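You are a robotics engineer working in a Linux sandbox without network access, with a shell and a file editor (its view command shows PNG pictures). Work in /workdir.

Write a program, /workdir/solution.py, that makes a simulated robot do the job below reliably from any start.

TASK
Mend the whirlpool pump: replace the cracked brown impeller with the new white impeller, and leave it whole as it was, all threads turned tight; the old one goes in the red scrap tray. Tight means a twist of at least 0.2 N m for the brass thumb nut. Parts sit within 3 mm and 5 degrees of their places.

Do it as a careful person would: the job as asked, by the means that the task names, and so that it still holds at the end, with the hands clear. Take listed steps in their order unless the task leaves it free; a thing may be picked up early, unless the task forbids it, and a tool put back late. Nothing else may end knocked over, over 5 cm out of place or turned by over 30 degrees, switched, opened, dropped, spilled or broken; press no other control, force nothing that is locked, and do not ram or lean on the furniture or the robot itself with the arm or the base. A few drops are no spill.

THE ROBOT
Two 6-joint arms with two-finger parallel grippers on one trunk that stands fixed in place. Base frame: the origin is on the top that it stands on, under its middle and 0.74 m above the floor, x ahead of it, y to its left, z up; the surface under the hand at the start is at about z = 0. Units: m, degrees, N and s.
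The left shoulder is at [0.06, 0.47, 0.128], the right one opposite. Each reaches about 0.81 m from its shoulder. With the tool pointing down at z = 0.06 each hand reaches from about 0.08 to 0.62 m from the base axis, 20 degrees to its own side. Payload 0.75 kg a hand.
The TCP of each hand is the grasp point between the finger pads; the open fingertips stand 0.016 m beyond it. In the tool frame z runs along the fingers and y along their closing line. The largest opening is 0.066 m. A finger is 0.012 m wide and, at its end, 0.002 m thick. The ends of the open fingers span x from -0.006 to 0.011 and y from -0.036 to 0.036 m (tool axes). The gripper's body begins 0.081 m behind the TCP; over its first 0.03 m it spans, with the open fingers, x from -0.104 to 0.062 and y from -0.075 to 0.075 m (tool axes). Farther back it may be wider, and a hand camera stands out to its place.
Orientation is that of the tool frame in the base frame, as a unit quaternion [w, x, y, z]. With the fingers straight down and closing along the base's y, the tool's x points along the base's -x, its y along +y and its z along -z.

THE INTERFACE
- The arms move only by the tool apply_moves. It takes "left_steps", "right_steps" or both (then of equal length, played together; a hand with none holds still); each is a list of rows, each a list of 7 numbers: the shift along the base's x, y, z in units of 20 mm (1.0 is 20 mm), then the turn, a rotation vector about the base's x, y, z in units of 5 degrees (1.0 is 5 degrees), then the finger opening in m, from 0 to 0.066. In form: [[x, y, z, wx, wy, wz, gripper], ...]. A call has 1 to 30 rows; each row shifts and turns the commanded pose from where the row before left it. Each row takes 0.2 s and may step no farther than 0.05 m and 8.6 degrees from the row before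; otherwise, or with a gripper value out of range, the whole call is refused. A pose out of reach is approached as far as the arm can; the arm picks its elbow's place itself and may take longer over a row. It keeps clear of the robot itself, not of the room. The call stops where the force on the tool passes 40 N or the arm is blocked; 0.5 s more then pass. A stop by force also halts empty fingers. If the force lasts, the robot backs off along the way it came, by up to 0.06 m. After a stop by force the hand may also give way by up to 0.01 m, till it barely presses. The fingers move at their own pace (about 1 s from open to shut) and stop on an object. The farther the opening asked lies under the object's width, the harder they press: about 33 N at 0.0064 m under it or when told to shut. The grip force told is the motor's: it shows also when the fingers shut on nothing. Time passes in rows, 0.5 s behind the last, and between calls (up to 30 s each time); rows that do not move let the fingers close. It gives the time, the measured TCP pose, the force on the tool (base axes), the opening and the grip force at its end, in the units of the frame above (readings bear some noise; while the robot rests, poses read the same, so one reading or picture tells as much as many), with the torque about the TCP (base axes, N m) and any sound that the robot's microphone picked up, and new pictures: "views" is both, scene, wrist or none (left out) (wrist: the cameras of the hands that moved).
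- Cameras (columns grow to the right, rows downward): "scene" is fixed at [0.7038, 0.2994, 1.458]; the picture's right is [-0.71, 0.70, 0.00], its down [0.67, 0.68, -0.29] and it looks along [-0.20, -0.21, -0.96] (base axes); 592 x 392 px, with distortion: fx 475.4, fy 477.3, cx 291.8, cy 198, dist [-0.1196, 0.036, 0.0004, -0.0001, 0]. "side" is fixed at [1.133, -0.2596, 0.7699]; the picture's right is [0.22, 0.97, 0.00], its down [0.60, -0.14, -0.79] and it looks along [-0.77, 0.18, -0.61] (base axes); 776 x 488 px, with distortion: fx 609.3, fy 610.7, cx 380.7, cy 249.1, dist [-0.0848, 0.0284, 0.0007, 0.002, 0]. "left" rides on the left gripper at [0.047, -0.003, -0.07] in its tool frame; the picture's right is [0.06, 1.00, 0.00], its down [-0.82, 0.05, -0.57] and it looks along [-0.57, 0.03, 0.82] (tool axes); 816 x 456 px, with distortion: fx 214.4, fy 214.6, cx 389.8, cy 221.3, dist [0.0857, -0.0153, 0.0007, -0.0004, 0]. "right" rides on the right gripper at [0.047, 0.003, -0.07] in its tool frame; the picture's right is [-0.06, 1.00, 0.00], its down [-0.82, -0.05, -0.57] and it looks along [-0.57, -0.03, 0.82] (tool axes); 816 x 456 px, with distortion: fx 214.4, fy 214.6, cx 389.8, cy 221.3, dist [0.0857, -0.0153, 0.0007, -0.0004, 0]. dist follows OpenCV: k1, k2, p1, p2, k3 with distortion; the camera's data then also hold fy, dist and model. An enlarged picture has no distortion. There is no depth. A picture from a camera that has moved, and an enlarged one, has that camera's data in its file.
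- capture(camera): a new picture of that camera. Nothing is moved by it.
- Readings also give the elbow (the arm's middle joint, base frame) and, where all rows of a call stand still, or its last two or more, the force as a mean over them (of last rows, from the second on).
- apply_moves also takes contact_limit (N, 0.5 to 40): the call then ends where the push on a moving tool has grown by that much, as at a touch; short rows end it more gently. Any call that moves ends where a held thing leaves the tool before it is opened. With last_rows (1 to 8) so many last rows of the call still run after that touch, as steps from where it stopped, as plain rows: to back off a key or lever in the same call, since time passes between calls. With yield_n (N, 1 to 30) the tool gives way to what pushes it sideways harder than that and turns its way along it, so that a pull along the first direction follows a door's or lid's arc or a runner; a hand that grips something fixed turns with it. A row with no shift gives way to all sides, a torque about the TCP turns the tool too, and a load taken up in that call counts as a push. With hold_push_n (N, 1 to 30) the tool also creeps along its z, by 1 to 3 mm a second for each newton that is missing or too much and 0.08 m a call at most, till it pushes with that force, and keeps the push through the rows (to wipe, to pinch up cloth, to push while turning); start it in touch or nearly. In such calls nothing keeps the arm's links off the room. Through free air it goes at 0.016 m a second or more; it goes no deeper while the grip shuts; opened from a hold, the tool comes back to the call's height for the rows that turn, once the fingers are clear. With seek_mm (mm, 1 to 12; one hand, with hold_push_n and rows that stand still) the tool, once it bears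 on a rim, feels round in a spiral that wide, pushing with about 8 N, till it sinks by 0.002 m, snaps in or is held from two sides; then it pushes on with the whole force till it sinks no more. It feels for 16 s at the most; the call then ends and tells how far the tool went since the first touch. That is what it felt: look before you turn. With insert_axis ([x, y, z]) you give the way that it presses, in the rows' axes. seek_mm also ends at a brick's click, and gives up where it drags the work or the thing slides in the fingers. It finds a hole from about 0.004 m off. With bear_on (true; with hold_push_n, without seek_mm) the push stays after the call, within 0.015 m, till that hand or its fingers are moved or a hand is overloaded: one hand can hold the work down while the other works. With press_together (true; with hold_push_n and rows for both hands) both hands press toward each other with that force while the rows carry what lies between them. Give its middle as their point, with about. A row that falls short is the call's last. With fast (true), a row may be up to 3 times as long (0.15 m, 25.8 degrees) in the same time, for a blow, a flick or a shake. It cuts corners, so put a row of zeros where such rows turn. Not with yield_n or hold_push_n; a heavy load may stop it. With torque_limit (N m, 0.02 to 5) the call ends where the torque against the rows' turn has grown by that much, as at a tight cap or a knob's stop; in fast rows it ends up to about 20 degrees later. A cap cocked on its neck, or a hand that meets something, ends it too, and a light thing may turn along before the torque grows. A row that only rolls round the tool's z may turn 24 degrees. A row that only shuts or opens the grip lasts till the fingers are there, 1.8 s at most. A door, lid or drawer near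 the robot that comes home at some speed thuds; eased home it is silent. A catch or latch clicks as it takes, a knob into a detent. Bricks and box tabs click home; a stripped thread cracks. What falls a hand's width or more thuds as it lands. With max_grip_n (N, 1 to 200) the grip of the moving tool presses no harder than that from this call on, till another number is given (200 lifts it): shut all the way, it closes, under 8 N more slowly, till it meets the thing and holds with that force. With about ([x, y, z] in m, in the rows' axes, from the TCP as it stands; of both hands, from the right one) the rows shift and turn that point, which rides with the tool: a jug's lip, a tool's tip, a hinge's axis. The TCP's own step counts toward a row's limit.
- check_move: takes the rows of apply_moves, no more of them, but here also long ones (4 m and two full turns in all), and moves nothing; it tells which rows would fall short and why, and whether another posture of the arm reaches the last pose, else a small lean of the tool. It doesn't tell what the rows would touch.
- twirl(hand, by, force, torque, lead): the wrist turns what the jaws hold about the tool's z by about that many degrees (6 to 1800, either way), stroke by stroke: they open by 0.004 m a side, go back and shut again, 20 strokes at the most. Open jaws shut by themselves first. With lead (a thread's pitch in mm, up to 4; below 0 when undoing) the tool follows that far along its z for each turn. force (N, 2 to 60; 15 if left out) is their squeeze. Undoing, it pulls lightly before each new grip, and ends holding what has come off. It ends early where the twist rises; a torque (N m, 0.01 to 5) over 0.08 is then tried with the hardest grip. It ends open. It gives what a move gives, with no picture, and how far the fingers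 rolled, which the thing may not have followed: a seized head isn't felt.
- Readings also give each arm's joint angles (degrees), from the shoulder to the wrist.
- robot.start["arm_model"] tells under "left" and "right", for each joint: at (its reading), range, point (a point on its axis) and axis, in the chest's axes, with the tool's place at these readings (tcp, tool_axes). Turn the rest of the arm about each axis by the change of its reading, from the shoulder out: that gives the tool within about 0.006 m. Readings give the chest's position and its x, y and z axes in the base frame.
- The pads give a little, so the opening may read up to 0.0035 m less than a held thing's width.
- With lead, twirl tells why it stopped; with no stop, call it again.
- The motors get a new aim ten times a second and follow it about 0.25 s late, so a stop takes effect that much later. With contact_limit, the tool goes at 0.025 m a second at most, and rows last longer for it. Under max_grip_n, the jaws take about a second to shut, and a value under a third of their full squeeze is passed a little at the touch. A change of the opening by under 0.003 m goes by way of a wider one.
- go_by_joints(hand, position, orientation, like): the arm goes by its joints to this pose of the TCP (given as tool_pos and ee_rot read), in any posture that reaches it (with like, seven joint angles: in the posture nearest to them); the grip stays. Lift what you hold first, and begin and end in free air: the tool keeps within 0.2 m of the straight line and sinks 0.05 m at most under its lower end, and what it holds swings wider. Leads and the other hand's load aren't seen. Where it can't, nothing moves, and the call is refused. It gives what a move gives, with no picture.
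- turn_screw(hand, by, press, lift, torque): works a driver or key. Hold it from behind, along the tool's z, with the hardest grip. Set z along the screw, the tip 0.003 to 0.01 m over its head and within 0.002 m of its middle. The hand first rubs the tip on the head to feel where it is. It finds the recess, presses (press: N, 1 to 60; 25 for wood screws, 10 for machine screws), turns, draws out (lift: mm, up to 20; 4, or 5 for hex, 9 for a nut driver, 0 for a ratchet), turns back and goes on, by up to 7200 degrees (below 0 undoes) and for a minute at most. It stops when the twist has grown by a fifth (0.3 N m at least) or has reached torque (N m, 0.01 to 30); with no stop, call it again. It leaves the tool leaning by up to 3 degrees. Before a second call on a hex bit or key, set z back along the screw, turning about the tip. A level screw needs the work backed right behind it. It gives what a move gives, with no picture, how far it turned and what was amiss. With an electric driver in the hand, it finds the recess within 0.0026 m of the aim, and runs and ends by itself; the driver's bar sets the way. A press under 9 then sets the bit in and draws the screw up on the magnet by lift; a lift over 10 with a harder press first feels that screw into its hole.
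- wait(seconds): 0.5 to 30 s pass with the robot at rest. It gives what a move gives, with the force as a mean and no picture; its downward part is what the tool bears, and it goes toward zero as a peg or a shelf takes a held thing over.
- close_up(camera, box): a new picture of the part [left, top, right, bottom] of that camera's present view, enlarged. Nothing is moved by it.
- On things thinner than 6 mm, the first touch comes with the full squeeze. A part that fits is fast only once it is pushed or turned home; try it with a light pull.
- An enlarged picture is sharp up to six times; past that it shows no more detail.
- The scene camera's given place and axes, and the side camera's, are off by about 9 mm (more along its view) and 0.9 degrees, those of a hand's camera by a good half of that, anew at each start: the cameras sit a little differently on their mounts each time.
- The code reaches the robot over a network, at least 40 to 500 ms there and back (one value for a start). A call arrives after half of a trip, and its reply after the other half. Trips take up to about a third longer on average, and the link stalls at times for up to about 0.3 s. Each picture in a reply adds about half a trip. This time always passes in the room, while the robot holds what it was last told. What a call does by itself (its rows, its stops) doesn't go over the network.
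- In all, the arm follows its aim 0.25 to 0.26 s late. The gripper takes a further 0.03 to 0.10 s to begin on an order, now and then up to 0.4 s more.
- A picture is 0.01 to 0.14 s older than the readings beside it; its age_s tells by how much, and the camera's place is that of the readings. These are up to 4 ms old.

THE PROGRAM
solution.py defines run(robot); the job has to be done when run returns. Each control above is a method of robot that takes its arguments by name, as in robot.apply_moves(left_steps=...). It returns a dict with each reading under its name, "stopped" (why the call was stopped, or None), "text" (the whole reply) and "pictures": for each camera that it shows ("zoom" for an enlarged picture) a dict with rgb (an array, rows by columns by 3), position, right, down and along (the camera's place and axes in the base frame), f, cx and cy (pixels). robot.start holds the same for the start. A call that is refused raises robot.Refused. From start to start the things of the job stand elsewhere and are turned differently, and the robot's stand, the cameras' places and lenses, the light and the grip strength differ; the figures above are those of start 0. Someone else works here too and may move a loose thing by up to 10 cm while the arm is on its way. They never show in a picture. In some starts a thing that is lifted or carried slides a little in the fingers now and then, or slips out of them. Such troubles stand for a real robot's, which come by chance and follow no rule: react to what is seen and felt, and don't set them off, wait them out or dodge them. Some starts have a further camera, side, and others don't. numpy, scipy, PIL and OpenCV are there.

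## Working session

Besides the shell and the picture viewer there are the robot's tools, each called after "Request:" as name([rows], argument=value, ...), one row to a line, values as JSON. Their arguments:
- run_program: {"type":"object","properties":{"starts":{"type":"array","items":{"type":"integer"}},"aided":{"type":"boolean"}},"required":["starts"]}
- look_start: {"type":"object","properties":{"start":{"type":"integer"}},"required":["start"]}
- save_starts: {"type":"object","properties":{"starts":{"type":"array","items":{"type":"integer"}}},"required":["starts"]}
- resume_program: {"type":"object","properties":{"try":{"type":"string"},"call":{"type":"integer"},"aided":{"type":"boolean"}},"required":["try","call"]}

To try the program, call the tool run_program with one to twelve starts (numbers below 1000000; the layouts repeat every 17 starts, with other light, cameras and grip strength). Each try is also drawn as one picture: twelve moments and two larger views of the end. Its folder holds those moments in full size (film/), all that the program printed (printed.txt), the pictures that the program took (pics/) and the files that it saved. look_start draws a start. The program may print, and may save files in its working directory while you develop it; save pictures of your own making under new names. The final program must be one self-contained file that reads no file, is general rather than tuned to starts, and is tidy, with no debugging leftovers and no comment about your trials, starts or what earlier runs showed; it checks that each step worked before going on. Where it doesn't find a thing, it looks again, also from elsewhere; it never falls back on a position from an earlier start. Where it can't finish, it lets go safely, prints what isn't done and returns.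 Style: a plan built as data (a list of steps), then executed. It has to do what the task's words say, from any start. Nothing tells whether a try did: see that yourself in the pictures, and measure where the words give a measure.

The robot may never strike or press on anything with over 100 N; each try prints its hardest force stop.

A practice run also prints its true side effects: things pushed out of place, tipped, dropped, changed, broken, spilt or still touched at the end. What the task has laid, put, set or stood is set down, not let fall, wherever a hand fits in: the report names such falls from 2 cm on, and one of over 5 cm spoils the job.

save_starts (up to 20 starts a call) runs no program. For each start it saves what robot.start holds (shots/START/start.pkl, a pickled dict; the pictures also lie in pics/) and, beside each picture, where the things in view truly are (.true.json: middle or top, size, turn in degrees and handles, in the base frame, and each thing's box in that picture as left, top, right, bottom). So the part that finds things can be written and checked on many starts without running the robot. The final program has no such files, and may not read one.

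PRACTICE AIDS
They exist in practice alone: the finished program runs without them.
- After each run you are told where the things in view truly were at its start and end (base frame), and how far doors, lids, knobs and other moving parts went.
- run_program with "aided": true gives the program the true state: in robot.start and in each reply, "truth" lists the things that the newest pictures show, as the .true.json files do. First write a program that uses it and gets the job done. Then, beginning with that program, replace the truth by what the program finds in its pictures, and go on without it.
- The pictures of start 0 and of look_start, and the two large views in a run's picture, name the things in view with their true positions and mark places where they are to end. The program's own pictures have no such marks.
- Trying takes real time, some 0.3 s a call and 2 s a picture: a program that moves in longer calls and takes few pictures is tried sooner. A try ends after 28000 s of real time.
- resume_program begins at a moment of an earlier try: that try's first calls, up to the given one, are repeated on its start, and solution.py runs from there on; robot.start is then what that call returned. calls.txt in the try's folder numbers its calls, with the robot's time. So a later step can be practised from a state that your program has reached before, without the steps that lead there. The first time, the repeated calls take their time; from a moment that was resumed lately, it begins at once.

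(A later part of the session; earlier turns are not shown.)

```bash
cd /workdir && cat src/f_eyes.py
```

```text
# ---------------------------------------------------------------- finding and measuring

MIDDLE = np.array([0.25, 0, 0])
OVERHEAD = (0.005, 0, 0.17)
ASLANT = [(0.02, -0.13, 0.18), (0.02, 0.13, 0.18)]


class Bench:
    """The robot at its table: it brings the arms where they are needed and keeps track of where things are."""

    def __init__(self, robot):
        self.robot, self.parts = robot, pump_parts()
        self.arms = [Arm(robot, side) for side in ("left", "right")]
        self.room = Room(self.arms, list(self.parts.values()))
        self.arm, self.pump_measured, self.scene = None, False, None

    @property
    def laden(self):
        """The arm that holds a part, if any does."""
        return next((arm for arm in self.arms if arm.load), None)

    def go(self, arm, goal):
        """Brings an arm to a pose through free air, after the other one has made way."""
        if arm is not self.arm:
            self.park()
            self.arm = arm
        arm.follow(self.room.route(arm, goal))
        if norm((arm.read - arm.aim)[:3, 3]) > 0.035:
            arm.aim = arm.read
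            raise Trouble(f"the {arm.side} arm fell short of its goal")

    def park(self):
        if self.arm:
            self.go(self.arm, self.arm.parking)
            self.arm = None

    def withdraw(self):
        for arm in sorted(self.arms, key=lambda arm: arm is not self.arm):
            if norm((arm.aim - arm.parking)[:3, 3]) > 0.02:
                self.go(arm, arm.parking)
        self.arm = None

    def prepare(self, arm):
        """Calibrates an arm's camera over bare wood before that arm first handles something."""
        points = self.room.table[np.argsort(-self.room.free)]
        points = points[np.abs(lengths(points - arm.shoulder) - 0.44) < 0.14]
        for point in points[:30:10]:
            if not arm.calibrated:
                arm.opening = 0.045
                self.go(*self.room.vantage([arm], point, [(-0.04, 0, 0.117)]))
                arm.calibrate()
        if not arm.calibrated:
            raise Trouble(f"the {arm.side} camera doesn't show its fingertips clearly")

    def survey(self):
        """Finds everything in the scene camera's picture, which the pump sets right once a hand has measured it."""
        self.withdraw()
        room, new = self.room, self.parts[NEW]
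        view = View(self.robot.capture(camera="scene")["pictures"]["scene"])
        camera = view.pose
        if self.pump_measured:
            score, pump = search_pattern(view, camera, self.pump_colours(), room.pump[:3, 3], 0.06, 0.015)
            camera, room.floor = shifted(camera, (room.pump - pump)[:3, 3] * (score > 0.7)), 0.0
        room.map_table(view, camera)

        def seek(pattern, pitch, yaws=(0,), height=0.0):
            return search_pattern(view, camera, pattern, MIDDLE + UP * height, 0.6, pitch, yaws, room.on_table)

        if not self.pump_measured:
            room.place_pump(seek(self.pump_colours(), 0.015, height=DECK)[1])
        _, room.tray = seek(TRAY_COLOURS, 0.02, np.arange(0, 180, 20))
        _, leaflet = seek(LEAFLET_COLOURS, 0.025, np.arange(0, 360, 12))
        faces_away = (inverse(leaflet) @ room.pump)[1, 3] > 0.03
        room.leaflet = leaflet @ upright((0, 0, 0), 180 * faces_away)
        if all(part.on_pump is not None for part in self.parts.values() if part is not new):
            score, new.at = seek(IMPELLER_COLOURS, 0.01)
            new.lost, self.scene = score < 0.88, (view, camera)

    def pump_colours(self):
        return PUMP_COLOURS if self.parts[LID].on_pump is not None else PUMP_COLOURS[:-1]

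    def pump_shape(self):
        """The pump with what is on it just now."""
        closed = self.parts[LID].on_pump is not None
        shape = list(FLANGE if closed else RIM)
        for part in self.parts.values():
            if part.on_pump is not None and not (closed and part.shape is IMPELLER):
                shape += moved(part.shape, part.on_pump)
        return shape + [body for stud in STUDS for body in moved(STUD, stud)]

    def overlook(self, spot):
        """Looks from high above for the pump round a spot and measures its turn; tells whether it is there."""
        room, point, shape = self.room, spot + UP * DECK, self.pump_shape()
        arm, tool = room.vantage(self.arms, point, [(0, 0, 0.2)], self.arm)
        self.go(arm, tool)
        views = arm.look()
        _, at = search_pattern(views[0], arm.camera, self.pump_colours(), point, 0.15, 0.015)
        guesses = [shifted(at, (at - arm.camera)[:3, 3] * k) for k in (-0.06, -0.03, 0, 0.03, 0.06)]
        central = [body for body in shape if norm(body.middle[:2]) < MM]
        at, _ = arm.find(views, central, guesses, 0.02, (12, 12, 12, 4, 4, 4))
        views = arm.look(at[:3, 3], 0.11)[::-1]
        guesses = [at @ upright((0, 0, 0), yaw) for yaw in range(0, 360, 5)]
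        at, _ = arm.find(views, [body for body in shape if body not in central], guesses, 0.004, (3, 3, 3, 2, 2, 4))
        at, share = arm.fit(views, shape, at, (6, 6, 6, 3, 3, 3))
        self.pump_measured = share > 0.5
        if self.pump_measured:
            room.place_pump(arm.level(at))
        return self.pump_measured

    def see_load(self, arm, views):
        """Measures how the held part sits in the fingers, where it may have slid or swung, and masks it."""
        part = arm.load
        at, share = arm.fit(views, part.shape, arm.tool @ arm.grasp, part.slack(3, 3))
        if share < 0.62:
            guesses = [arm.tool @ pose([0, 0, PADS + slide * MM], turn([0, swing, skew])) @ pose(-PADS * UP) @ arm.grasp
                       for swing in range(-30, 31, 10) for slide in (-4, 0, 4, 8) for skew in (-15, 0, 15)]
            pictures = [view.yellowness() for view in views if part.shape is NUT] + views
            at, share = max((at, share), arm.find(pictures, part.shape, guesses, 0.008, part.slack(3, 5), 6),
                            key=lambda found: found[1])
        if share > 0.4:
            arm.grasp = inverse(arm.tool) @ at
        arm.mask(views, part.shape, arm.tool @ arm.grasp)

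    def see_pump(self, arm, part=None, span=0.0):
        """Measures the pump anew from close by. Gives the pose in its frame of a part that is held or on it."""
        room = self.room
        views = arm.look(part.at[:3, 3] + UP * 0.01 if part and part.shape is NUT and not span else None)
        if arm.load:
            self.see_load(arm, views)
        if arm.load and arm.load.name == LID:
            return self.glimpse_pump(arm, views)
        if span:
            guesses = [room.pump @ upright(UP * z * MM, yaw) for z in (-12, -4, 4, 12) for yaw in (-5, 0, 5)]
            at, share = arm.find(views, self.pump_shape(), guesses, span, (8, 8, 8, 3, 3, 3))
        else:
            at, share = arm.fit(views, self.pump_shape(), room.pump, (4, 4, 2, 1.5, 1.5, 1.5))
        if share < 0.5:
            if span:
                self.pump_measured = False
                raise Trouble("the pump is not where it was")
            return self.see_pump(arm, part, 0.03)
        seen = arm.load and inverse(at) @ arm.tool @ arm.grasp
        if part and part is not arm.load:
            guesses = [shifted(at @ part.on_pump, UP * z * MM) for z in range(-6, 7, 2)]
            seen, share = arm.find(views, part.shape, guesses, 0.002, part.slack(3, 2))
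            seen = inverse(at) @ seen
        room.place_pump(arm.level(at))
        if arm.load:
            arm.load.at = arm.tool @ arm.grasp
        if share < 0.5:
            part.on_pump, part.lost = None, True
            raise Trouble(f"{part.name} is not in its place on the pump")
        if part and part.on_pump is not None and part.shape is NUT:
            room.place_part(part, shifted(part.at, UP * (seen - part.on_pump)[2, 3]))
        return seen

    def glimpse_pump(self, arm, views):
        """Like see_pump with the cover in the hand, which hides all but some of the flange, at best."""
        at, share = arm.fit(views, FLANGE, self.room.pump, (2.5, 2.5, 2, 0.2, 0.2, 0.2))
        if share > 0.35:
            self.room.place_pump(at)
        arm.load.at = arm.tool @ arm.grasp
        return inverse(self.room.pump) @ arm.load.at

    def views_of(self, arm, part, point=None, radius=0.0):
        """The hand camera's pictures with the other parts masked; for a fallen nut, their yellowness as well."""
        views = arm.look(point, radius)
        for other in self.parts.values():
            if other is not part and other.at is not None and not other.lost:
                if other.shape is NUT or other.on_pump is None:
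                    arm.mask(views, other.shape, other.at)
        fallen = part.shape is NUT and point is not None and (part.lost or tilt_of(part.at) > 15)
        return [view.yellowness() for view in views if fallen] + views

    def see_part(self, arm, part, span=0.0):
        """Measures a part anew where it should be."""
        views = self.views_of(arm, part, part.middle if part.shape is NUT else None, 0.03 + span)
        if span:
            yaws = range(-30, 30, 10) if part.period == 60 else (-6, 0, 6) if part.period else (0,)
            heights, slack = ((-12, -4, 4, 12), (8, 6)) if span > 0.015 else ((-5, 0, 5), (6, 3))
            guesses = [shifted(part.at, UP * z * MM) @ upright((0, 0, 0), yaw) for z in heights for yaw in yaws]
            at, share = arm.find(views, part.shape, guesses, span, part.slack(*slack), 6)
        else:
            at, share = arm.fit(views, part.shape, part.at, part.slack(3, 2))
        if share > 0.57:
            self.room.place_part(part, at)
        elif not span:
            self.see_part(arm, part, 0.02)
        elif part.on_pump is not None:
            self.see_pump(arm, part, 0.03)
        else:
            part.lost = True
            raise Trouble(f"{part.name} is not where it should be")

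    def measure_tray(self, arm, views):
        """Sets the red tray's place right by its rim, where the pictures show that well."""
        guesses = [self.room.tray @ upright((0, 0, 0), quarter + yaw) for quarter in (0, 90) for yaw in range(-8, 9, 4)]
        at, share = arm.find(views, TRAY, guesses, 0.03, (8, 8, 4, 2, 2, 3), 8)
        if share > 0.75:
            self.room.tray = upright(at[:3, 3] * [1, 1, 0], yaw_of(at))

    def see_tray(self, spot):
        """Looks for the red tray round a spot, past the brown impeller; tells whether it is there."""
        old, room = self.parts[OLD], self.room
        arm, tool = room.vantage(self.arms, spot, ASLANT if self.laden else [OVERHEAD], self.arm)
        self.go(arm, tool)
        views = arm.look()
        if arm.load:
            self.see_load(arm, views)
        else:
            arm.mask(views, old.shape, old.at)
        score, at = search_pattern(views[0], arm.camera, TRAY_COLOURS, spot, 0.12, 0.015, np.arange(0, 180, 15))
        if score > 0.8:
            room.tray = at
            self.measure_tray(arm, views)
        return score > 0.8

    # ---- looking for what is lost

    def round_about(self, spot, pitch):
        """Spots all over the table that are within reach, the nearest to one first."""
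        spots = grid(spot * [1, 1, 0], 1.0, pitch)
        return sorted(spots[self.room.within_reach(spots)], key=lambda other: norm(other - spot))

    @staticmethod
    def sweep(name, look, spots):
        """Looks for a thing at one spot after the other, as far as an arm has room to, till it is found."""
        for spot in spots:
            with suppress(NoRoom):
                if look(spot):
                    return
        raise Missing(f"{name} is nowhere to be seen")

    def find_pump(self):
        """Measures the pump where the scene camera shows it; failing that, looks all round."""
        self.survey()
        self.sweep("the pump", self.overlook, self.round_about(self.room.pump[:3, 3], 0.15))
        self.survey()

    def find_tray(self):
        """Measures the red tray where it was; failing that, where the scene camera now shows it, and all round."""
        if not self.see_tray(self.room.tray[:3, 3]):
            self.survey()
            self.sweep("the red tray", self.see_tray, self.round_about(self.room.tray[:3, 3], 0.18))

    def changes(self):
        """The places on the table at which the scene camera shows something new that no known part explains."""
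        self.withdraw()
        before, camera = self.scene
        now = View(self.robot.capture(camera="scene")["pictures"]["scene"])
        now.hidden = cv2.dilate(before.tints["dark"].astype(np.uint8), np.ones((9, 9), np.uint8))
        for part in self.parts.values():
            if part.at is not None and not part.lost:
                now.hide(carry(inverse(camera) @ part.at, circle(part.radius + 0.01, part.height / 2)))
        points = carry(camera, now.rays(now.changed_spots(before)))
        eye = camera[:3, 3]
        return eye + (points - eye) * (eye[2] / (eye[2] - points[:, 2:]))

    def hiding_places(self, last):
        """Where to look for a thing: where it last was, where the scene has changed, and then all round."""
        yield last
        yield from sorted(self.changes()[:5], key=lambda spot: norm(spot - last))
        yield from self.round_about(last, 0.13)

    def inspect(self, part, spot):
        """Looks from above for a part in any pose round a spot, on the pump or the table; tells whether it is there."""
        room = self.room
        levels = (room.pump[2, 3], 0.0) if norm((spot - room.pump[:3, 3])[:2]) < 0.11 else (0.0,)
        arm, tool = room.vantage(self.arms, spot + UP * levels[0], [OVERHEAD], self.arm)
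        self.prepare(arm)
        arm.opening = OPEN
        self.go(arm, tool)
        for level in levels:
            at = self.pick_out(arm, part, spot + UP * level)
            if at is not None:
                part.at, part.lost = at, False
                seen = inverse(room.pump @ part.seat) @ at
                if part.shape is NUT and norm(seen[:2, 3]) < 0.007 and abs(seen[2, 3]) < 0.014 and tilt_of(seen) < 8:
                    part.on_pump = shifted(part.seat, UP * (NUT_LOOSE - NUT_TIGHT))
                    room.place_pump(room.pump)
                return True
        return False

    def pick_out(self, arm, part, spot):
        """The pose in which the hand camera shows a part round a spot of the table or the pump's deck, or None."""
        views, span, heights = self.views_of(arm, part), 0.075, (-6, 8, 24) if spot[2] else (0,)
        if part.shape is NUT:
            score, at = search_pattern(views[0], arm.camera, NUT_COLOURS, spot, 0.13, 0.006)
            if score < 0.75:
                return None
            spot, span = at[:3, 3], 0.02
            views = self.views_of(arm, part, spot + UP * 0.013, 0.04)
        guesses = [shifted(rest, spot + UP * z * MM) for rest in part.rests() for z in heights]
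        at, share = arm.find(views, part.shape, guesses, span, part.slack(10, 12), 16)
        inside = carry(inverse(arm.camera) @ at, circle(0.6 * part.radius, part.height / 3))
        pale, seen = views[-1].read_off(views[-1].tints["pale"], inside)
        right_colour = (pale.sum() > 0.3 * seen.sum()) == (part.name in (NEW, LID))
        borne = not spot[2] or norm((carry(at, UP * part.height / 2) - self.room.pump[:3, 3])[:2]) < 0.1
        return at if share > 0.57 and seen.mean() > 0.6 and right_colour and borne else None

    def locate(self, part):
        """Finds a part that is not where it should be."""
        part.lost, part.on_pump, part.endwise = True, None, False
        spots = self.hiding_places(carry(part.at, UP * part.height / 2) * [1, 1, 0])
        self.sweep(part.name, partial(self.inspect, part), filter(self.room.within_reach, spots))
```

```bash
cd /workdir && cat src/d_arm.py
```

```text
# ---------------------------------------------------------------- the arms

OPEN, SHUT, STROKE_GAP = 0.066, 0.0, 0.038
PADS = 7 * MM
RUN_UP = (0.5, -2.2, -2.4, 1.2, 1.6, 1.2)


class Trouble(Exception):
    """A step did not come out as it should."""

    weight = 1


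class Missing(Trouble):
    """A thing was sought all over the table in vain."""

    weight = 4


class NoRoom(Trouble):
    """An arm can't get where it should."""


def grip_pose(point, yaw, lean=0.0):
    """The tool with its pads at a point: fingers down and leaning forward about their closing line, front to yaw."""
    ahead, lean = heading(yaw), np.radians(lean)[..., None]
    left, along = np.cross(UP, ahead), np.sin(lean) * ahead - np.cos(lean) * UP
    columns = np.stack(np.broadcast_arrays(np.cross(left, along), left, along, point - PADS * along), -1)
    return np.concatenate([columns, np.broadcast_to([0, 0, 0, 1], columns.shape[:-2] + (1, 4))], -2)


def grip_of(tool):
    """Point, yaw and lean of a tool pose: the reverse of grip_pose."""
    along, yaw = tool[..., :3, 2], bearing(tool[..., :3, 1]) - 90
    lean = np.degrees(np.arctan2(np.sum(along * heading(yaw), -1), -along[..., 2]))
    return tool[..., :3, 3] + PADS * along, yaw, lean


def rolled(tool, rolls):
    """A tool pose rolled about the fingers by these angles, counterclockwise as seen from the wrist."""
    return tool @ np.array([upright((0, 0, 0), -roll) for roll in rolls])


def between(start, end, length=0.03):
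    """Evenly spaced poses on the straight way from start (left out) to end, a row apart."""
    shift, spin = end[:3, 3] - start[:3, 3], turn_vector(end @ inverse(start))
    rolls = norm(shift) < 1e-9 and norm(np.cross(spin, start[:3, 2])) < 1e-6
    count = int(max(1, np.ceil(norm(shift) / length), np.ceil(norm(spin) / (23.5 if rolls else 8.4))))
    return [pose(start[:3, 3] + shift * k / count, turn(spin * k / count) @ start[:3, :3])
            for k in range(1, count + 1)]


def close_up(robot, camera, lens, point, radius):
    """An enlarged picture round a point that is given in the camera's frame."""
    half = np.clip(lens.focal[0] * radius / max(point[2], 0.02), lens.size[1] / 12, lens.size[1] / 2)
    half = half * lens.size / lens.size[1]
    middle = np.clip(lens.project(point), half, lens.size - half)
    box = [int(round(edge)) for edge in (*(middle - half), *(middle + half))]
    return View(robot.close_up(camera=camera, box=box)["pictures"]["zoom"])


class Arm:
    """One arm with its gripper and its hand camera.

    Poses are given as the tool truly stands. The motors' readings are off from that by a small turn, the twist,
    which is measured from the pump, since that stands upright. An aim is a pose as the motors are told it.
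    """

    def __init__(self, robot, side):
        self.robot, self.side = robot, side
        start, model = robot.start, robot.start["arm_model"][side]
        chest = pose(start["chest position"], np.array(start["chest axes"]).T)
        _, self.shoulder, _, elbow, _, wrist, _, tcp = carry(chest, [*model["point"], model["tcp"]])
        self.upper, self.fore, self.palm = norm(elbow - self.shoulder), norm(wrist - elbow), norm(tcp - wrist)
        self.stretch = 0.977 * (self.upper + self.fore)
        self.parking = grip_pose([self.shoulder[0] + 0.24, self.shoulder[1], 0.325], 0.0, 15.0)
        self.twist, self.lag = np.eye(3), np.zeros(6)
        self.load, self.grasp, self.calibrated, self.levelled = None, None, False, False
        self.note(start)
        self.aim, self.opening = self.read, OPEN
        self.lens = View(start["pictures"][side])
        self.mount = inverse(self.read) @ self.lens.pose

    def note(self, reply):
        w, x, y, z = reply[self.side + "_ee_rot"]
        self.read = pose(reply[self.side + "_tool_pos"], Rotation.from_quat([x, y, z, w]).as_matrix())
        self.width, self.push = reply[self.side + "_width"], reply[self.side + "_force"][2]
        self.torque = -np.dot(reply[self.side + "_wrist_torque"], self.read[:3, 2])
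        self.reply = reply

    # ---- where the arm is and what it can reach

    def waist(self, at):
        return turn(UP * bearing(at[:3, 3] - self.shoulder))

    def as_true(self, at):
        return pose(at[:3, 3], self.waist(at) @ self.twist @ self.waist(at).T @ at[:3, :3])

    def as_read(self, at):
        return pose(at[:3, 3], self.waist(at) @ self.twist.T @ self.waist(at).T @ at[:3, :3])

    @property
    def tool(self):
        return self.as_true(self.read)

    @property
    def camera(self):
        return self.tool @ self.mount

    def level(self, at):
        """Corrects the twist by a thing, seen at this pose, that truly stands upright; gives its pose anew."""
        in_tool = inverse(self.tool) @ at
        axis = self.waist(self.read).T @ (self.read @ in_tool)[:3, 2]
        self.twist, self.levelled = turn_onto(axis, UP), True
        return self.tool @ in_tool

    def skeleton(self, tools):
        """Elbow, wrist and the six joint axes for a stack of tool poses."""
        wrist = tools[..., :3, 3] - self.palm * tools[..., :3, 2]
        span = wrist - self.shoulder
        length = lengths(span)[..., None]
        side = unit(np.cross(UP, span))
        ahead = np.minimum((self.upper ** 2 - self.fore ** 2 + length ** 2) / (2 * length), self.upper)
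        elbow = self.shoulder + (ahead * span + np.sqrt(self.upper ** 2 - ahead ** 2) * np.cross(span, side)) / length
        fore = unit(wrist - elbow)
        return elbow, wrist, (UP, side, side, fore, unit(np.cross(fore, tools[..., :3, 2])), tools[..., :3, 2])

    def strain(self, tools):
        """How awkward tool poses are for the arm; infinite where a joint would come near its end."""
        _, wrist, (_, side, _, fore, bend, along) = self.skeleton(tools)
        spare = self.stretch - lengths(wrist - self.shoulder)
        pitch, swivel = angle_between(fore, along), angle_between(bend, side)
        roll = angle_between(bend, tools[..., :3, 1])
        fine = ((spare > -1e-6) & (lengths((wrist - self.shoulder)[..., :2]) > 0.15)
                & (pitch > 14) & (pitch < 120) & (swivel < 100) & (roll < 166))
        return np.where(fine, 40 * excess(0.04 - spare) + (swivel / 50) ** 2 + (roll / 80) ** 2, np.inf)

    def in_reach(self, tools):
        """The poses, drawn in toward the shoulder as far as the arm's length asks."""
        span = tools[..., :3, 3] - self.palm * tools[..., :3, 2] - self.shoulder
        widest = np.sqrt(excess(self.stretch ** 2 - span[..., 2] ** 2))
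        return shifted(tools, -excess(lengths(span[..., :2]) - widest)[..., None] * heading(bearing(span)))

    # ---- moving

    def send(self, moves):
        """Plays aims and finger openings in their order, and keeps track of what the hand holds."""
        rows, last, opening = [], self.aim, self.opening
        for move in moves:
            if np.isscalar(move):
                opening, move = move, last
            for aim in between(last, self.in_reach(move)):
                step = offset(aim, last) / [0.02, 0.02, 0.02, 5, 5, 5]
                rows.append((aim, [*step.tolist(), float(opening)]))
                last = aim
        for first in range(0, len(rows), 30):
            aims, steps = zip(*rows[first:first + 30])
            self.note(self.robot.apply_moves(**{self.side + "_steps": list(steps)}))
            stopped = self.reply["stopped"] or ""
            self.aim, self.opening = self.read if stopped else aims[-1], steps[-1][-1]
            if self.load:
                part = self.load
                part.at = self.tool @ self.grasp
                if self.width < 0.5 * part.width or "left the tool" in stopped:
                    self.load, part.lost = None, True
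                    raise Trouble(f"{part.name} slipped out of the fingers")
            if stopped:
                raise Trouble(f"the {self.side} arm was {stopped}")

    def follow(self, poses):
        self.send([self.as_read(at) for at in poses])

    def rise(self, height):
        self.send(between(self.aim, shifted(self.aim, UP * height), 0.01))

    def press(self, depth, force, step=2.5 * MM):
        """Goes on down by up to depth, till the tool bears on something with this force; tells whether it does."""
        free = self.push
        for _ in range(int(np.ceil(depth / step))):
            self.rise(-step)
            if self.push - free > force or "snap" in self.reply["text"]:
                return True
        return False

    def pull(self, height, force):
        """Draws the tool up by height, unless it is held back with this force; tells whether it got there."""
        start = self.read[2, 3]
        for _ in range(9):
            self.rise(6 * MM)
            if -self.push > force or self.read[2, 3] - start > height:
                break
        return -self.push <= force

    def leading(self, target):
        """The aim that brings the tool to a target if it lags as it does when it is lowered."""
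        return displaced(self.as_read(target), self.lag)

    def note_lag(self, weight=1.0):
        self.lag += weight * (offset(self.aim, self.read) - self.lag)

    def run_up(self, aim):
        """The moves that end at an aim with each joint eased in from the same side as always.

        Friction holds each joint anywhere within a band, so the tool's place depends on where it comes from. The
        sides are those from which the joints come when the tool is lowered.
        """
        elbow, wrist, axes = self.skeleton(aim)
        points, moves = (self.shoulder, self.shoulder, elbow, wrist, wrist, wrist), []
        for share in (1, 1, 0.6, 0.33, 0.16, 0.06, 0):
            back = np.eye(4)
            for point, axis, angle in zip(points, axes, RUN_UP):
                back = back @ pose(point, turn(axis * angle * share)) @ pose(-point)
            moves.append(back @ aim)
        return moves

    def settle(self, target, tolerance=MM, tries=2):
        """Brings the tool exactly to a pose close by: the lag of one run is taken up in the next."""
        for _ in range(tries):
            self.send(self.run_up(self.leading(target)))
            miss = self.read[:3, 3] - target[:3, 3]
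            self.note_lag(1.0 if norm(miss) > 2.5 * MM else 0.6)
            if norm(miss[:2]) < tolerance and abs(miss[2]) < 3 * MM:
                return

    # ---- seeing

    def look(self, point=None, radius=0.03):
        """A picture of the hand camera with the fingers masked; with a point, also an enlarged one round that."""
        self.lens = View(self.robot.capture(camera=self.side)["pictures"][self.side])
        views = [self.lens]
        if point is not None:
            views.append(close_up(self.robot, self.side, self.lens, carry(inverse(self.camera), point), radius))
        for view in views:
            for side in (-1, 1):
                view.hide(carry(inverse(self.mount), finger_outline(self.width, side)))
        return views

    def mask(self, views, shape, at):
        """Masks a thing at this pose in the pictures."""
        for body in moved(shape, inverse(self.camera) @ at):
            for radius, low, high in body.drums:
                for view in views:
                    view.hide(carry(body.place, np.vstack([circle(radius, low), circle(radius, high)])))

    def fit(self, views, shape, guess, slack):
        """The pose of a shape close to a guess, and the share of its edges that were found."""
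        at, share, count = fit_shape(views, shape, inverse(self.camera) @ guess, np.array(slack, float))
        return self.camera @ at, share * min(1.0, count / 30)

    def find(self, views, shape, guesses, span, slack, keep=4):
        """Like fit, for a shape that lies within span of one of the guesses."""
        base = inverse(self.camera)
        at = find_shape(views, shape, base @ np.array(guesses), base, span, np.array(slack, float), 3, keep)
        return self.fit(views, shape, self.camera @ at, slack)

    def calibrate(self):
        """Measures from the fingertips where the hand camera truly sits."""
        self.lens = View(self.robot.capture(camera=self.side)["pictures"][self.side])
        edges, told = finger_edges(self.width), inverse(self.mount)
        slack = np.array([8, 8, 8, 0.3, 0.3, 0.3])
        guesses = [told @ pose([0, 0, z * MM]) for z in range(-16, 17, 2)]
        at = find_shape([self.lens], edges, guesses, told, 0.016, slack, blur=2, keep=5)
        zoom = close_up(self.robot, self.side, self.lens, carry(at, [0, 0, 0.004]), 0.024)
        at, share, _ = fit_shape([self.lens, zoom], edges, pose(at[:3, 3], told[:3, :3]), slack, (4, 3, 2, 1.5, 1, 1))
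        if share > 0.6:
            self.mount, self.calibrated = inverse(at), True
        return share
```

```bash
cd /workdir && cat src/c_shapes.py src/h_plan.py; ls runs/043_start1030; wc -l runs/043_start1030/calls.txt; cat t49.py; cat exp/dev.py
```

```text
# ---------------------------------------------------------------- the things of the job (lengths in mm)

NUTS = ("the first nut", "the second nut", "the third nut")
OLD, NEW, LID = "the brown impeller", "the white impeller", "the cover"

DECK = 135 * MM
NUT_TIGHT, NUT_LOOSE, STUD_TIP, SHAFT_TIP = 6 * MM, 12 * MM, 21 * MM, 26 * MM
THREAD = 6 * 360
STUDS = [upright(78 * MM * heading(angle), angle) for angle in (90, -20, 200)]

FLANGE = [Lathe([(93.5, -8.8, "o+"), (93.5, 0, "o+")], facets=24)]
COVER = [
    Lathe([(60, 0, "e-"), (60, 6, "o-"), (52.9, 6, "x"), (52.9, 24.7, "o"), (49.4, 29, "o"), (24.9, 29, "x"),
           (24.9, 64, "o"), (20, 64, "e+")], facets=32),
    Lathe([(13.5, 54, "x"), (13.5, 91.7, "o"), (9, 91.7, "e+")], pose([0, 0, 15.7 * MM], turn([90, 0, 0]))),
    *[Lathe([(13, 0, "o"), (13, 6, "o")], stud, arc=115) for stud in STUDS],
]
RIM = [
    *FLANGE,
    Lathe([(55.3, 0.5, "e-"), (51.45, 0.5, "e+")]),
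]
STUD = [Lathe([(3, 0, "e-"), (3, 19.9, "o-"), (1.9, 21, "o-")])]
NUT = [Lathe([(7.35, 0, "e"), (7.35, 24.5, "x"), (13.05, 24.5, "o"), (13.05, 38, "o"), (3.1, 38, "e+")])]
VANE = [Ridge((*start, 12.9), (*end, 12.9), 6, sign) for start, end, sign in (
    ((14.2, -0.2), (24.6, 10.1), -1), ((24.9, 10.6), (29.9, 24.6), -1),
    ((12.4, 1.6), (22.8, 11.9), 1), ((22.5, 11.4), (27.5, 25.4), 1))]
IMPELLER = [
    Lathe([(40, 0.8, "o"), (40, 2.6, "o"), (12, 2.6, "x"), (12, 30.1, "o"), (10.1, 32, "e")], facets=32),
    *[edge for angle in range(0, 360, 60) for edge in moved(VANE, upright((0, 0, 0), angle))],
]
TRAY = [Ridge((x, 8 - y, 30), (x, y - 8, 30), 30, 1).moved(upright((0, 0, 0), angle))
        for x, y, angle in ((80, 70, 0), (70, 80, 90), (80, 70, 180), (70, 80, 270))]

NUT_BULK = np.array([(0, 0, 13, 38)]) * MM
IMPELLER_BULK = np.array([(0, 0, 40, 11), (0, 0, 12, 32)]) * MM
COVER_BULK = np.array([*[(*stud[:2, 3] / MM, 13, 5) for stud in STUDS], (0, -62, 14, 29), (0, -79, 14, 29),
                       (0, 0, 60, 5), (0, 0, 53, 27), (0, 0, 25, 64)]) * MM

BOARD = pose([0, -29 * MM, 132 * MM], turn([63, 0, 0]))
PUMP_COLOURS = [(circle(68, 0), "dark", True), (circle(86, 0), "dark", True), (circle(112, 0), "dark", False),
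                (circle(36, 29), "pale", True)]
IMPELLER_COLOURS = [(np.vstack([circle(34, 5), circle(18, 15, 8)]), "pale", True), (circle(52, 0), "pale", False)]
NUT_COLOURS = [(circle(5, 13, 8), "brass", True), (circle(36, 13), "brass", False)]
TRAY_COLOURS = [(rectangle(71, 61, 28), "red", True), (rectangle(92, 82, 22), "red", False),
                (np.vstack([rectangle(42, 34, 4, 4), circle(20, 4, 8)]), "plain red", True)]
LEAFLET_COLOURS = [(carry(BOARD, rectangle(x * MM, y * MM, 0, 8)) / MM, "paper", inside)
                   for x, y, inside in ((198, 136, True), (150, 90, True), (225, 164, False), (250, 190, False))]


def finger_edges(opening):
    """The edges of both fingertips as the hand camera sees them, in the tool's frame."""
    edges, y = [], opening / 2 / MM + 0.2
    for side in (-1, 1):
        near, far, back = (7.5, side * y, 16), (-2.3, side * y, 16), (7.5, side * (y + 1.5), 16)
        for start, end, count in ((far, near, 16), ((-12.4, side * (y + 2.6), -14), far, 24),
                                  (near, back, 2), (back, (13.7, side * (y + 14), -14), 24)):
            edges.append(Ridge(start, end, count, -side))
    return edges


def finger_outline(opening, side):
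    corners = np.array([[-2.3, 0, 16], [7.5, 0, 16], [7.5, 2, 16], [17, 18, -25], [30, 40, -50], [0, 60, -60],
                        [-19, 3, -50]]) * MM + [0, opening / 2, 0]
    corners *= [1, side, 1]
    return polygon(corners, 7)


@dataclass(eq=False)
class Part:
    """A loose part of the pump, with its frame at the middle of its underside. Lengths are in metres."""

    name: str
    shape: list
    bulk: np.ndarray            # upright drums that hold it: x, y, radius and top
    pinch: float                # the height at which it is gripped
    period: int                 # the turn after which it looks the same, 0 for a round thing
    seat: np.ndarray            # its place in the pump's frame
    on_pump: np.ndarray = None  # where it is in that frame, as long as it is on the pump
    at: np.ndarray = None
    lost: bool = False
    endwise: bool = False       # whether it lies on its side and is to be gripped by its ends
    thread: float = 0.0         # the degrees that a nut is still to be undone
    tried: tuple = ()           # the facings of the tool with which it could not be taken where it is

    @property
    def radius(self):
        return np.max(lengths(self.bulk[:, :2]) + self.bulk[:, 2])

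    @property
    def height(self):
        return self.bulk[-1, 3]

    @property
    def width(self):
        return self.height if self.endwise else 2 * self.bulk[-1, 2]

    @property
    def opening(self):
        return min(self.width + (0.012 if self.endwise else 0.02), 0.066)

    @property
    def rise(self):
        """How far the hand goes up to be well clear of it."""
        return self.height - self.pinch + 0.04

    @property
    def middle(self):
        """The point at which it is gripped. A thing that isn't upright is taken higher, for the fingertips' sake."""
        if self.endwise:
            return carry(self.at, UP * self.height / 2) + UP * 6 * MM
        return carry(self.at, UP * self.pinch) + UP * MM * np.interp(tilt_of(self.at), (45, 75, 180), (0, 1.5, 5))

    def drums(self):
        """Upright drums that hold it as it stands or lies: x, y, radius and top."""
        if tilt_of(self.at) > 45:
            x, y, z = carry(self.at, UP * self.height / 2)
            return [(x, y, np.hypot(self.radius, self.height / 2), z + self.radius)]
        tops = carry(self.at, self.bulk[:, [0, 1, 3]])
        return list(np.column_stack([tops[:, :2], self.bulk[:, 2], tops[:, 2]]))

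    def resting(self, tilt):
        """Its pose when it is tilted about its y axis and touches a level surface, with its centre over the origin."""
        radii, heights = (self.shape[0].points - [0, self.height / 2]).T
        lift = np.max(radii * abs(np.sin(np.radians(tilt))) - heights * np.cos(np.radians(tilt)))
        return pose(UP * lift, turn([0, tilt, 0])) @ pose(-UP * self.height / 2)

    def rests(self):
        """The poses in which it may come to rest over the origin of a level surface, or lean on something there."""
        tilts = [(0, 1), (22, 8)] + [(55, 12), (80, 18), (180, 1)] * (self.shape is NUT)
        return [upright((0, 0, 0), yaw) @ self.resting(tilt) @ upright((0, 0, 0), spin - yaw)
                for tilt, count in tilts for yaw in np.arange(count) * 360 / count
                for spin in range(0, self.period or 1, 30 if tilt else 12)]

    def grasp(self, tool):
        """Its pose in the frame of a tool that grips it. The pads turn a round part square to themselves."""
        grasp = inverse(tool) @ self.at
        if self.period:
            return grasp
        axis, pivot = grasp[:3, 2], carry(inverse(tool), self.middle)
        square = unit(axis * ((0, 1, 0) if self.endwise else (1, 0, 1)))
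        grasp = pose(pivot, turn_onto(axis, square)) @ pose(-pivot) @ grasp
        return grasp @ upright((0, 0, 0), bearing(-grasp[2]) if self.endwise else bearing(grasp[1]) - 90)

    def slack(self, shift, tilt):
        return [shift, shift, shift, tilt, tilt, tilt if self.period else 0.01]


def pump_parts():
    """The parts by name, as they are at the start."""
    nuts = [Part(name, NUT, NUT_BULK, 0.030, 0, shifted(stud, UP * NUT_TIGHT), thread=THREAD + 180)
            for name, stud in zip(NUTS, STUDS)]
    old, new = (Part(name, IMPELLER, IMPELLER_BULK, 0.027, 60, pose(UP * 4 * MM)) for name in (OLD, NEW))
    cover = Part(LID, COVER, COVER_BULK, 0.044, 360, pose())
    for part in (*nuts, old, cover):
        part.on_pump = part.seat
    return {part.name: part for part in (*nuts, old, new, cover)}


# ---------------------------------------------------------------- the plan

PLAN = [
    ("find the pump and the things round it", Job.find_pump),
    *[(f"unscrew {nut} and lay it aside", Job.lay_aside, nut) for nut in NUTS],
    ("lift the cover off and lay it aside", Job.lay_aside, LID),
    ("pull the brown impeller off and put it in the red tray", Job.scrap, OLD),
    ("push the white impeller onto the shaft", Job.fit_impeller, NEW),
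    ("put the cover back", Job.fit_cover, LID),
    *[(f"screw {nut} on tight", Job.screw_on, nut) for nut in NUTS],
    ("take the hands away", Job.withdraw),
]
PATIENCE = 10


def attempt(job, action, *arguments):
    """Takes one action; gives the weight of the trouble that it ran into, 0 if it worked."""
    try:
        action(job, *arguments)
    except (Trouble, job.robot.Refused) as trouble:
        print(f"  {trouble}")
        return getattr(trouble, "weight", 1)
    return 0


def carry_out(job, *step):
    """Takes a step, and after a trouble takes it up again; tells whether it got done."""
    patience = PATIENCE
    while patience > 0:
        trouble = attempt(job, *step)
        if not trouble:
            return True
        patience -= trouble + attempt(job, Job.recover)
    return False


def run(robot):
    job = Job(robot)
    for number, (title, *step) in enumerate(PLAN):
        print(title)
        if not carry_out(job, *step):
            carry_out(job, Job.give_up)
            print("Not done:", "; ".join(title for title, *_ in PLAN[number:]))
            return
    print("The pump is mended.")
calls.txt
film
film.png
pics
printed.txt
solution.py
1956 runs/043_start1030/calls.txt
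import sys,glob,re,cv2,numpy as np
# t49.py RUN t0 t1 [cols] [scale]: the program's pictures between two times, without the enlarged ones
run,t0,t1=sys.argv[1],float(sys.argv[2]),float(sys.argv[3]);cols=int(sys.argv[4]) if sys.argv[4:] else 4;sc=float(sys.argv[5]) if sys.argv[5:] else .42
calls=[l.split() for l in open(f'runs/{run}/calls.txt')];P=[c for c in calls if c[3] in('capture','close_up')]
F=sorted([f for f in glob.glob(f'runs/{run}/pics/*.png') if '/000_' not in f],key=lambda f:int(f.split('/')[-1].split('_')[0]));assert len(F)==len(P),(len(F),len(P))
ims=[]
for c,f in zip(P,F):
    if t0<=float(c[1])<=t1 and (c[3]=='capture' or sys.argv[6:]):
        im=cv2.resize(cv2.imread(f),(int(816*sc),int(456*sc)),interpolation=cv2.INTER_AREA);cv2.putText(im,f"{c[0]} {c[1]}s {f.split('_')[-1][:-4]}",(3,14),0,.45,(255,255,0),1);ims.append(im)
print(len(ims));h,w=ims[0].shape[:2];M=np.zeros((h*-(-len(ims)//cols),w*cols,3),np.uint8)
for k,i in enumerate(ims): M[k//cols*h:k//cols*h+h,k%cols*w:k%cols*w+w]=i
cv2.imwrite('pics/a.png',M)


# ---- development logging (not part of the final program)
import pickle,time
np.set_printoptions(precision=4,suppress=True,linewidth=200)
T0=time.time();REC=[];LOG=[];NOW={'p':0,'t':0,'n':0,'depth':0}
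def mm(v): return ' '.join(f'{x*1000:.1f}' for x in v)
def ps(at): return f"[{mm(at[:3,3])}] y{yaw_of(at):.1f} ax({np.degrees(np.arcsin(at[0,2])):.1f},{np.degrees(np.arcsin(at[1,2])):.1f})"+(' DOWN' if at[2,2]<0 else '')
def say(*a): LOG.append(f"{NOW['n']:4d} {NOW['t']:6.1f} "+' '*NOW['depth']+' '.join(map(str,a)))
class Proxy:
    def __init__(s,robot): s.r=robot;s.start=robot.start;s.Refused=robot.Refused
    def __getattr__(s,k):
        f=getattr(s.r,k)
        def g(**kw):
            if NOW['t']>3600 or time.time()-T0>4800: raise SystemError('too long')
            NOW['n']+=1;r=f(**kw);NOW['t']=r.get('time_s',NOW['t'])
            for p in (r.get('pictures') or {}).values(): p['call']=NOW['p'];NOW['p']+=1
            if k=='capture' and r.get('truth'):
                T=[f"{t['name'].split()[-1][:4]} {mm(t['centre']).replace('.0','')} y{t['yaw']:.0f} t{t['tilt']:.0f}" for t in r['truth'] if 'yaw' in t and 'tilt' in t]
                new=[t for t in T if t not in NOW.setdefault('T',[])];NOW['T']=(NOW['T']+new)[-14:]
                if new: say('TRUTH',' | '.join(new))
            return r
        return g
_vi=View.__init__
def vi(s,p): _vi(s,p);s.call=p.get('call')
View.__init__=vi
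_note=Arm.note
def note(a,r):
    _note(a,r);a.fresh=True
Arm.note=note
_send=Arm.send
def send(a,moves,*k):
    try: return _send(a,moves,*k)
    finally:
        r=a.reply;_,y,l=grip_of(a.tool);h=[x for x in r['text'].split('\n') if 'heard' in x]
        say(f">{a.side[0]} {len(moves)} p[{mm(a.read[:3,3])}] y{y:.0f} l{l:.0f} lag[{mm((a.read-a.aim)[:3,3])}] {turn_vector(a.read@inverse(a.aim)).round(1)} w{a.width*1000:.1f} g{r[a.side+'_grasp_force']:.0f} F{r[a.side+'_force']} T{a.torque:.2f}",(r['stopped'] or '')[:90],*h)
Arm.send=send
def plain(shape): return [('L',b.profile,b.place,b.facets,b.arc) if isinstance(b,Lathe) else ('R',b.ends,b.count,b.sign) for b in shape]
def tag(shape): return 'nut' if shape is NUT else 'imp' if shape is IMPELLER else 'cov' if shape is COVER else f'pump{len(shape)}'
_fit=Arm.fit
def fit(a,views,shape,guess,slack):
    at,share=_fit(a,views,shape,guess,slack)
    REC.append(dict(n=NOW['n'],tag=tag(shape),views=[(v.call,cv2.imencode('.png',v.hidden)[1]) for v in views],shape=plain(shape),camera=a.camera,guess=guess,slack=slack,at=at,share=share,tool=a.tool,width=a.width))
    say(f"#{len(REC)-1} {tag(shape)} {share:.2f} {ps(at)}");return at,share
Arm.fit=fit
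_sp=search_pattern
def search_pattern(view,camera,pattern,*a):
    r=_sp(view,camera,pattern,*a);say('pattern',pattern[0][1],len(pattern),f'{r[0]:.2f}',ps(r[1]));return r
def show(x):
    if isinstance(x,Part): return x.name[4:]
    if isinstance(x,Arm): return x.side
    if isinstance(x,np.ndarray): return ps(x) if x.shape==(4,4) else ''
    if isinstance(x,(float,np.floating)): return f'{x:.4g}'
    if isinstance(x,(list,tuple)): return '('+' '.join(show(y) for y in x[:5])+')'
    return str(x) if isinstance(x,(int,str,bool,np.bool_)) else ''
def spy(cls,name,enter=True,result=False):
    f=getattr(cls,name)
    def g(s,*a,**k):
        if enter: say(name.upper(),*[show(x) for x in a if not isinstance(x,(list,tuple))]);NOW['depth']+=1
        try: r=f(s,*a,**k)
        except Trouble as e:
            if not hasattr(e,'said'): e.said=1;say('!!TROUBLE',e);print(f"   (call {NOW['n']}, t {NOW['t']})")
            raise
        finally: NOW['depth']-=enter
        if result and r is not None: say('=',name,show(r))
        return r
    setattr(cls,name,g)
for n in 'survey find_pump overlook lay_aside scrap fit_impeller fit_cover screw_on withdraw pick preview inspect see_tray set_aside put_down slip_on align check_seat set_round unscrew tighten recover give_up locate let_go'.split():
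    if hasattr(Job,n): spy(Job,n)
for n in ('see_pump','gauge'): spy(Job,n,False,True)
for n in ('stance','best_grip'): spy(Room,n,False,True)
_bg=Room.best_grip
def bg(s,part,*a):
    r=_bg(s,part,*a)
    if r[1] and tilt_of(part.at)>15: say('  tilt',round(tilt_of(part.at)),'endwise',part.endwise,'yaw/lean',np.round(grip_of(r[2])[1:]),'gap',round(1000*s.clearance(r[1],shifted(r[2],part.middle),part.opening,part)))
    return r
Room.best_grip=bg
spy(Strokes,'draw_tight',True,True);spy(Strokes,'loosen');spy(Strokes,'run_home',True,True);spy(Job,'changes',True,False);spy(Arm,'calibrate',False,True)
_lv=Arm.level
def lv(a,at):
    r=_lv(a,at);say('twist',turn_vector(a.twist).round(1));return r
Arm.level=lv
_run=run
def run(robot):
    t=time.time()
    try: _run(Proxy(robot))
    except SystemError as e: print(e)
    finally:
        open('log.txt','w').write('\n'.join(LOG)+'\n');pickle.dump(REC,open('rec.pkl','wb'));print('sim',NOW['t'],'real',round(time.time()-t),'cpu',round(time.process_time()))
```

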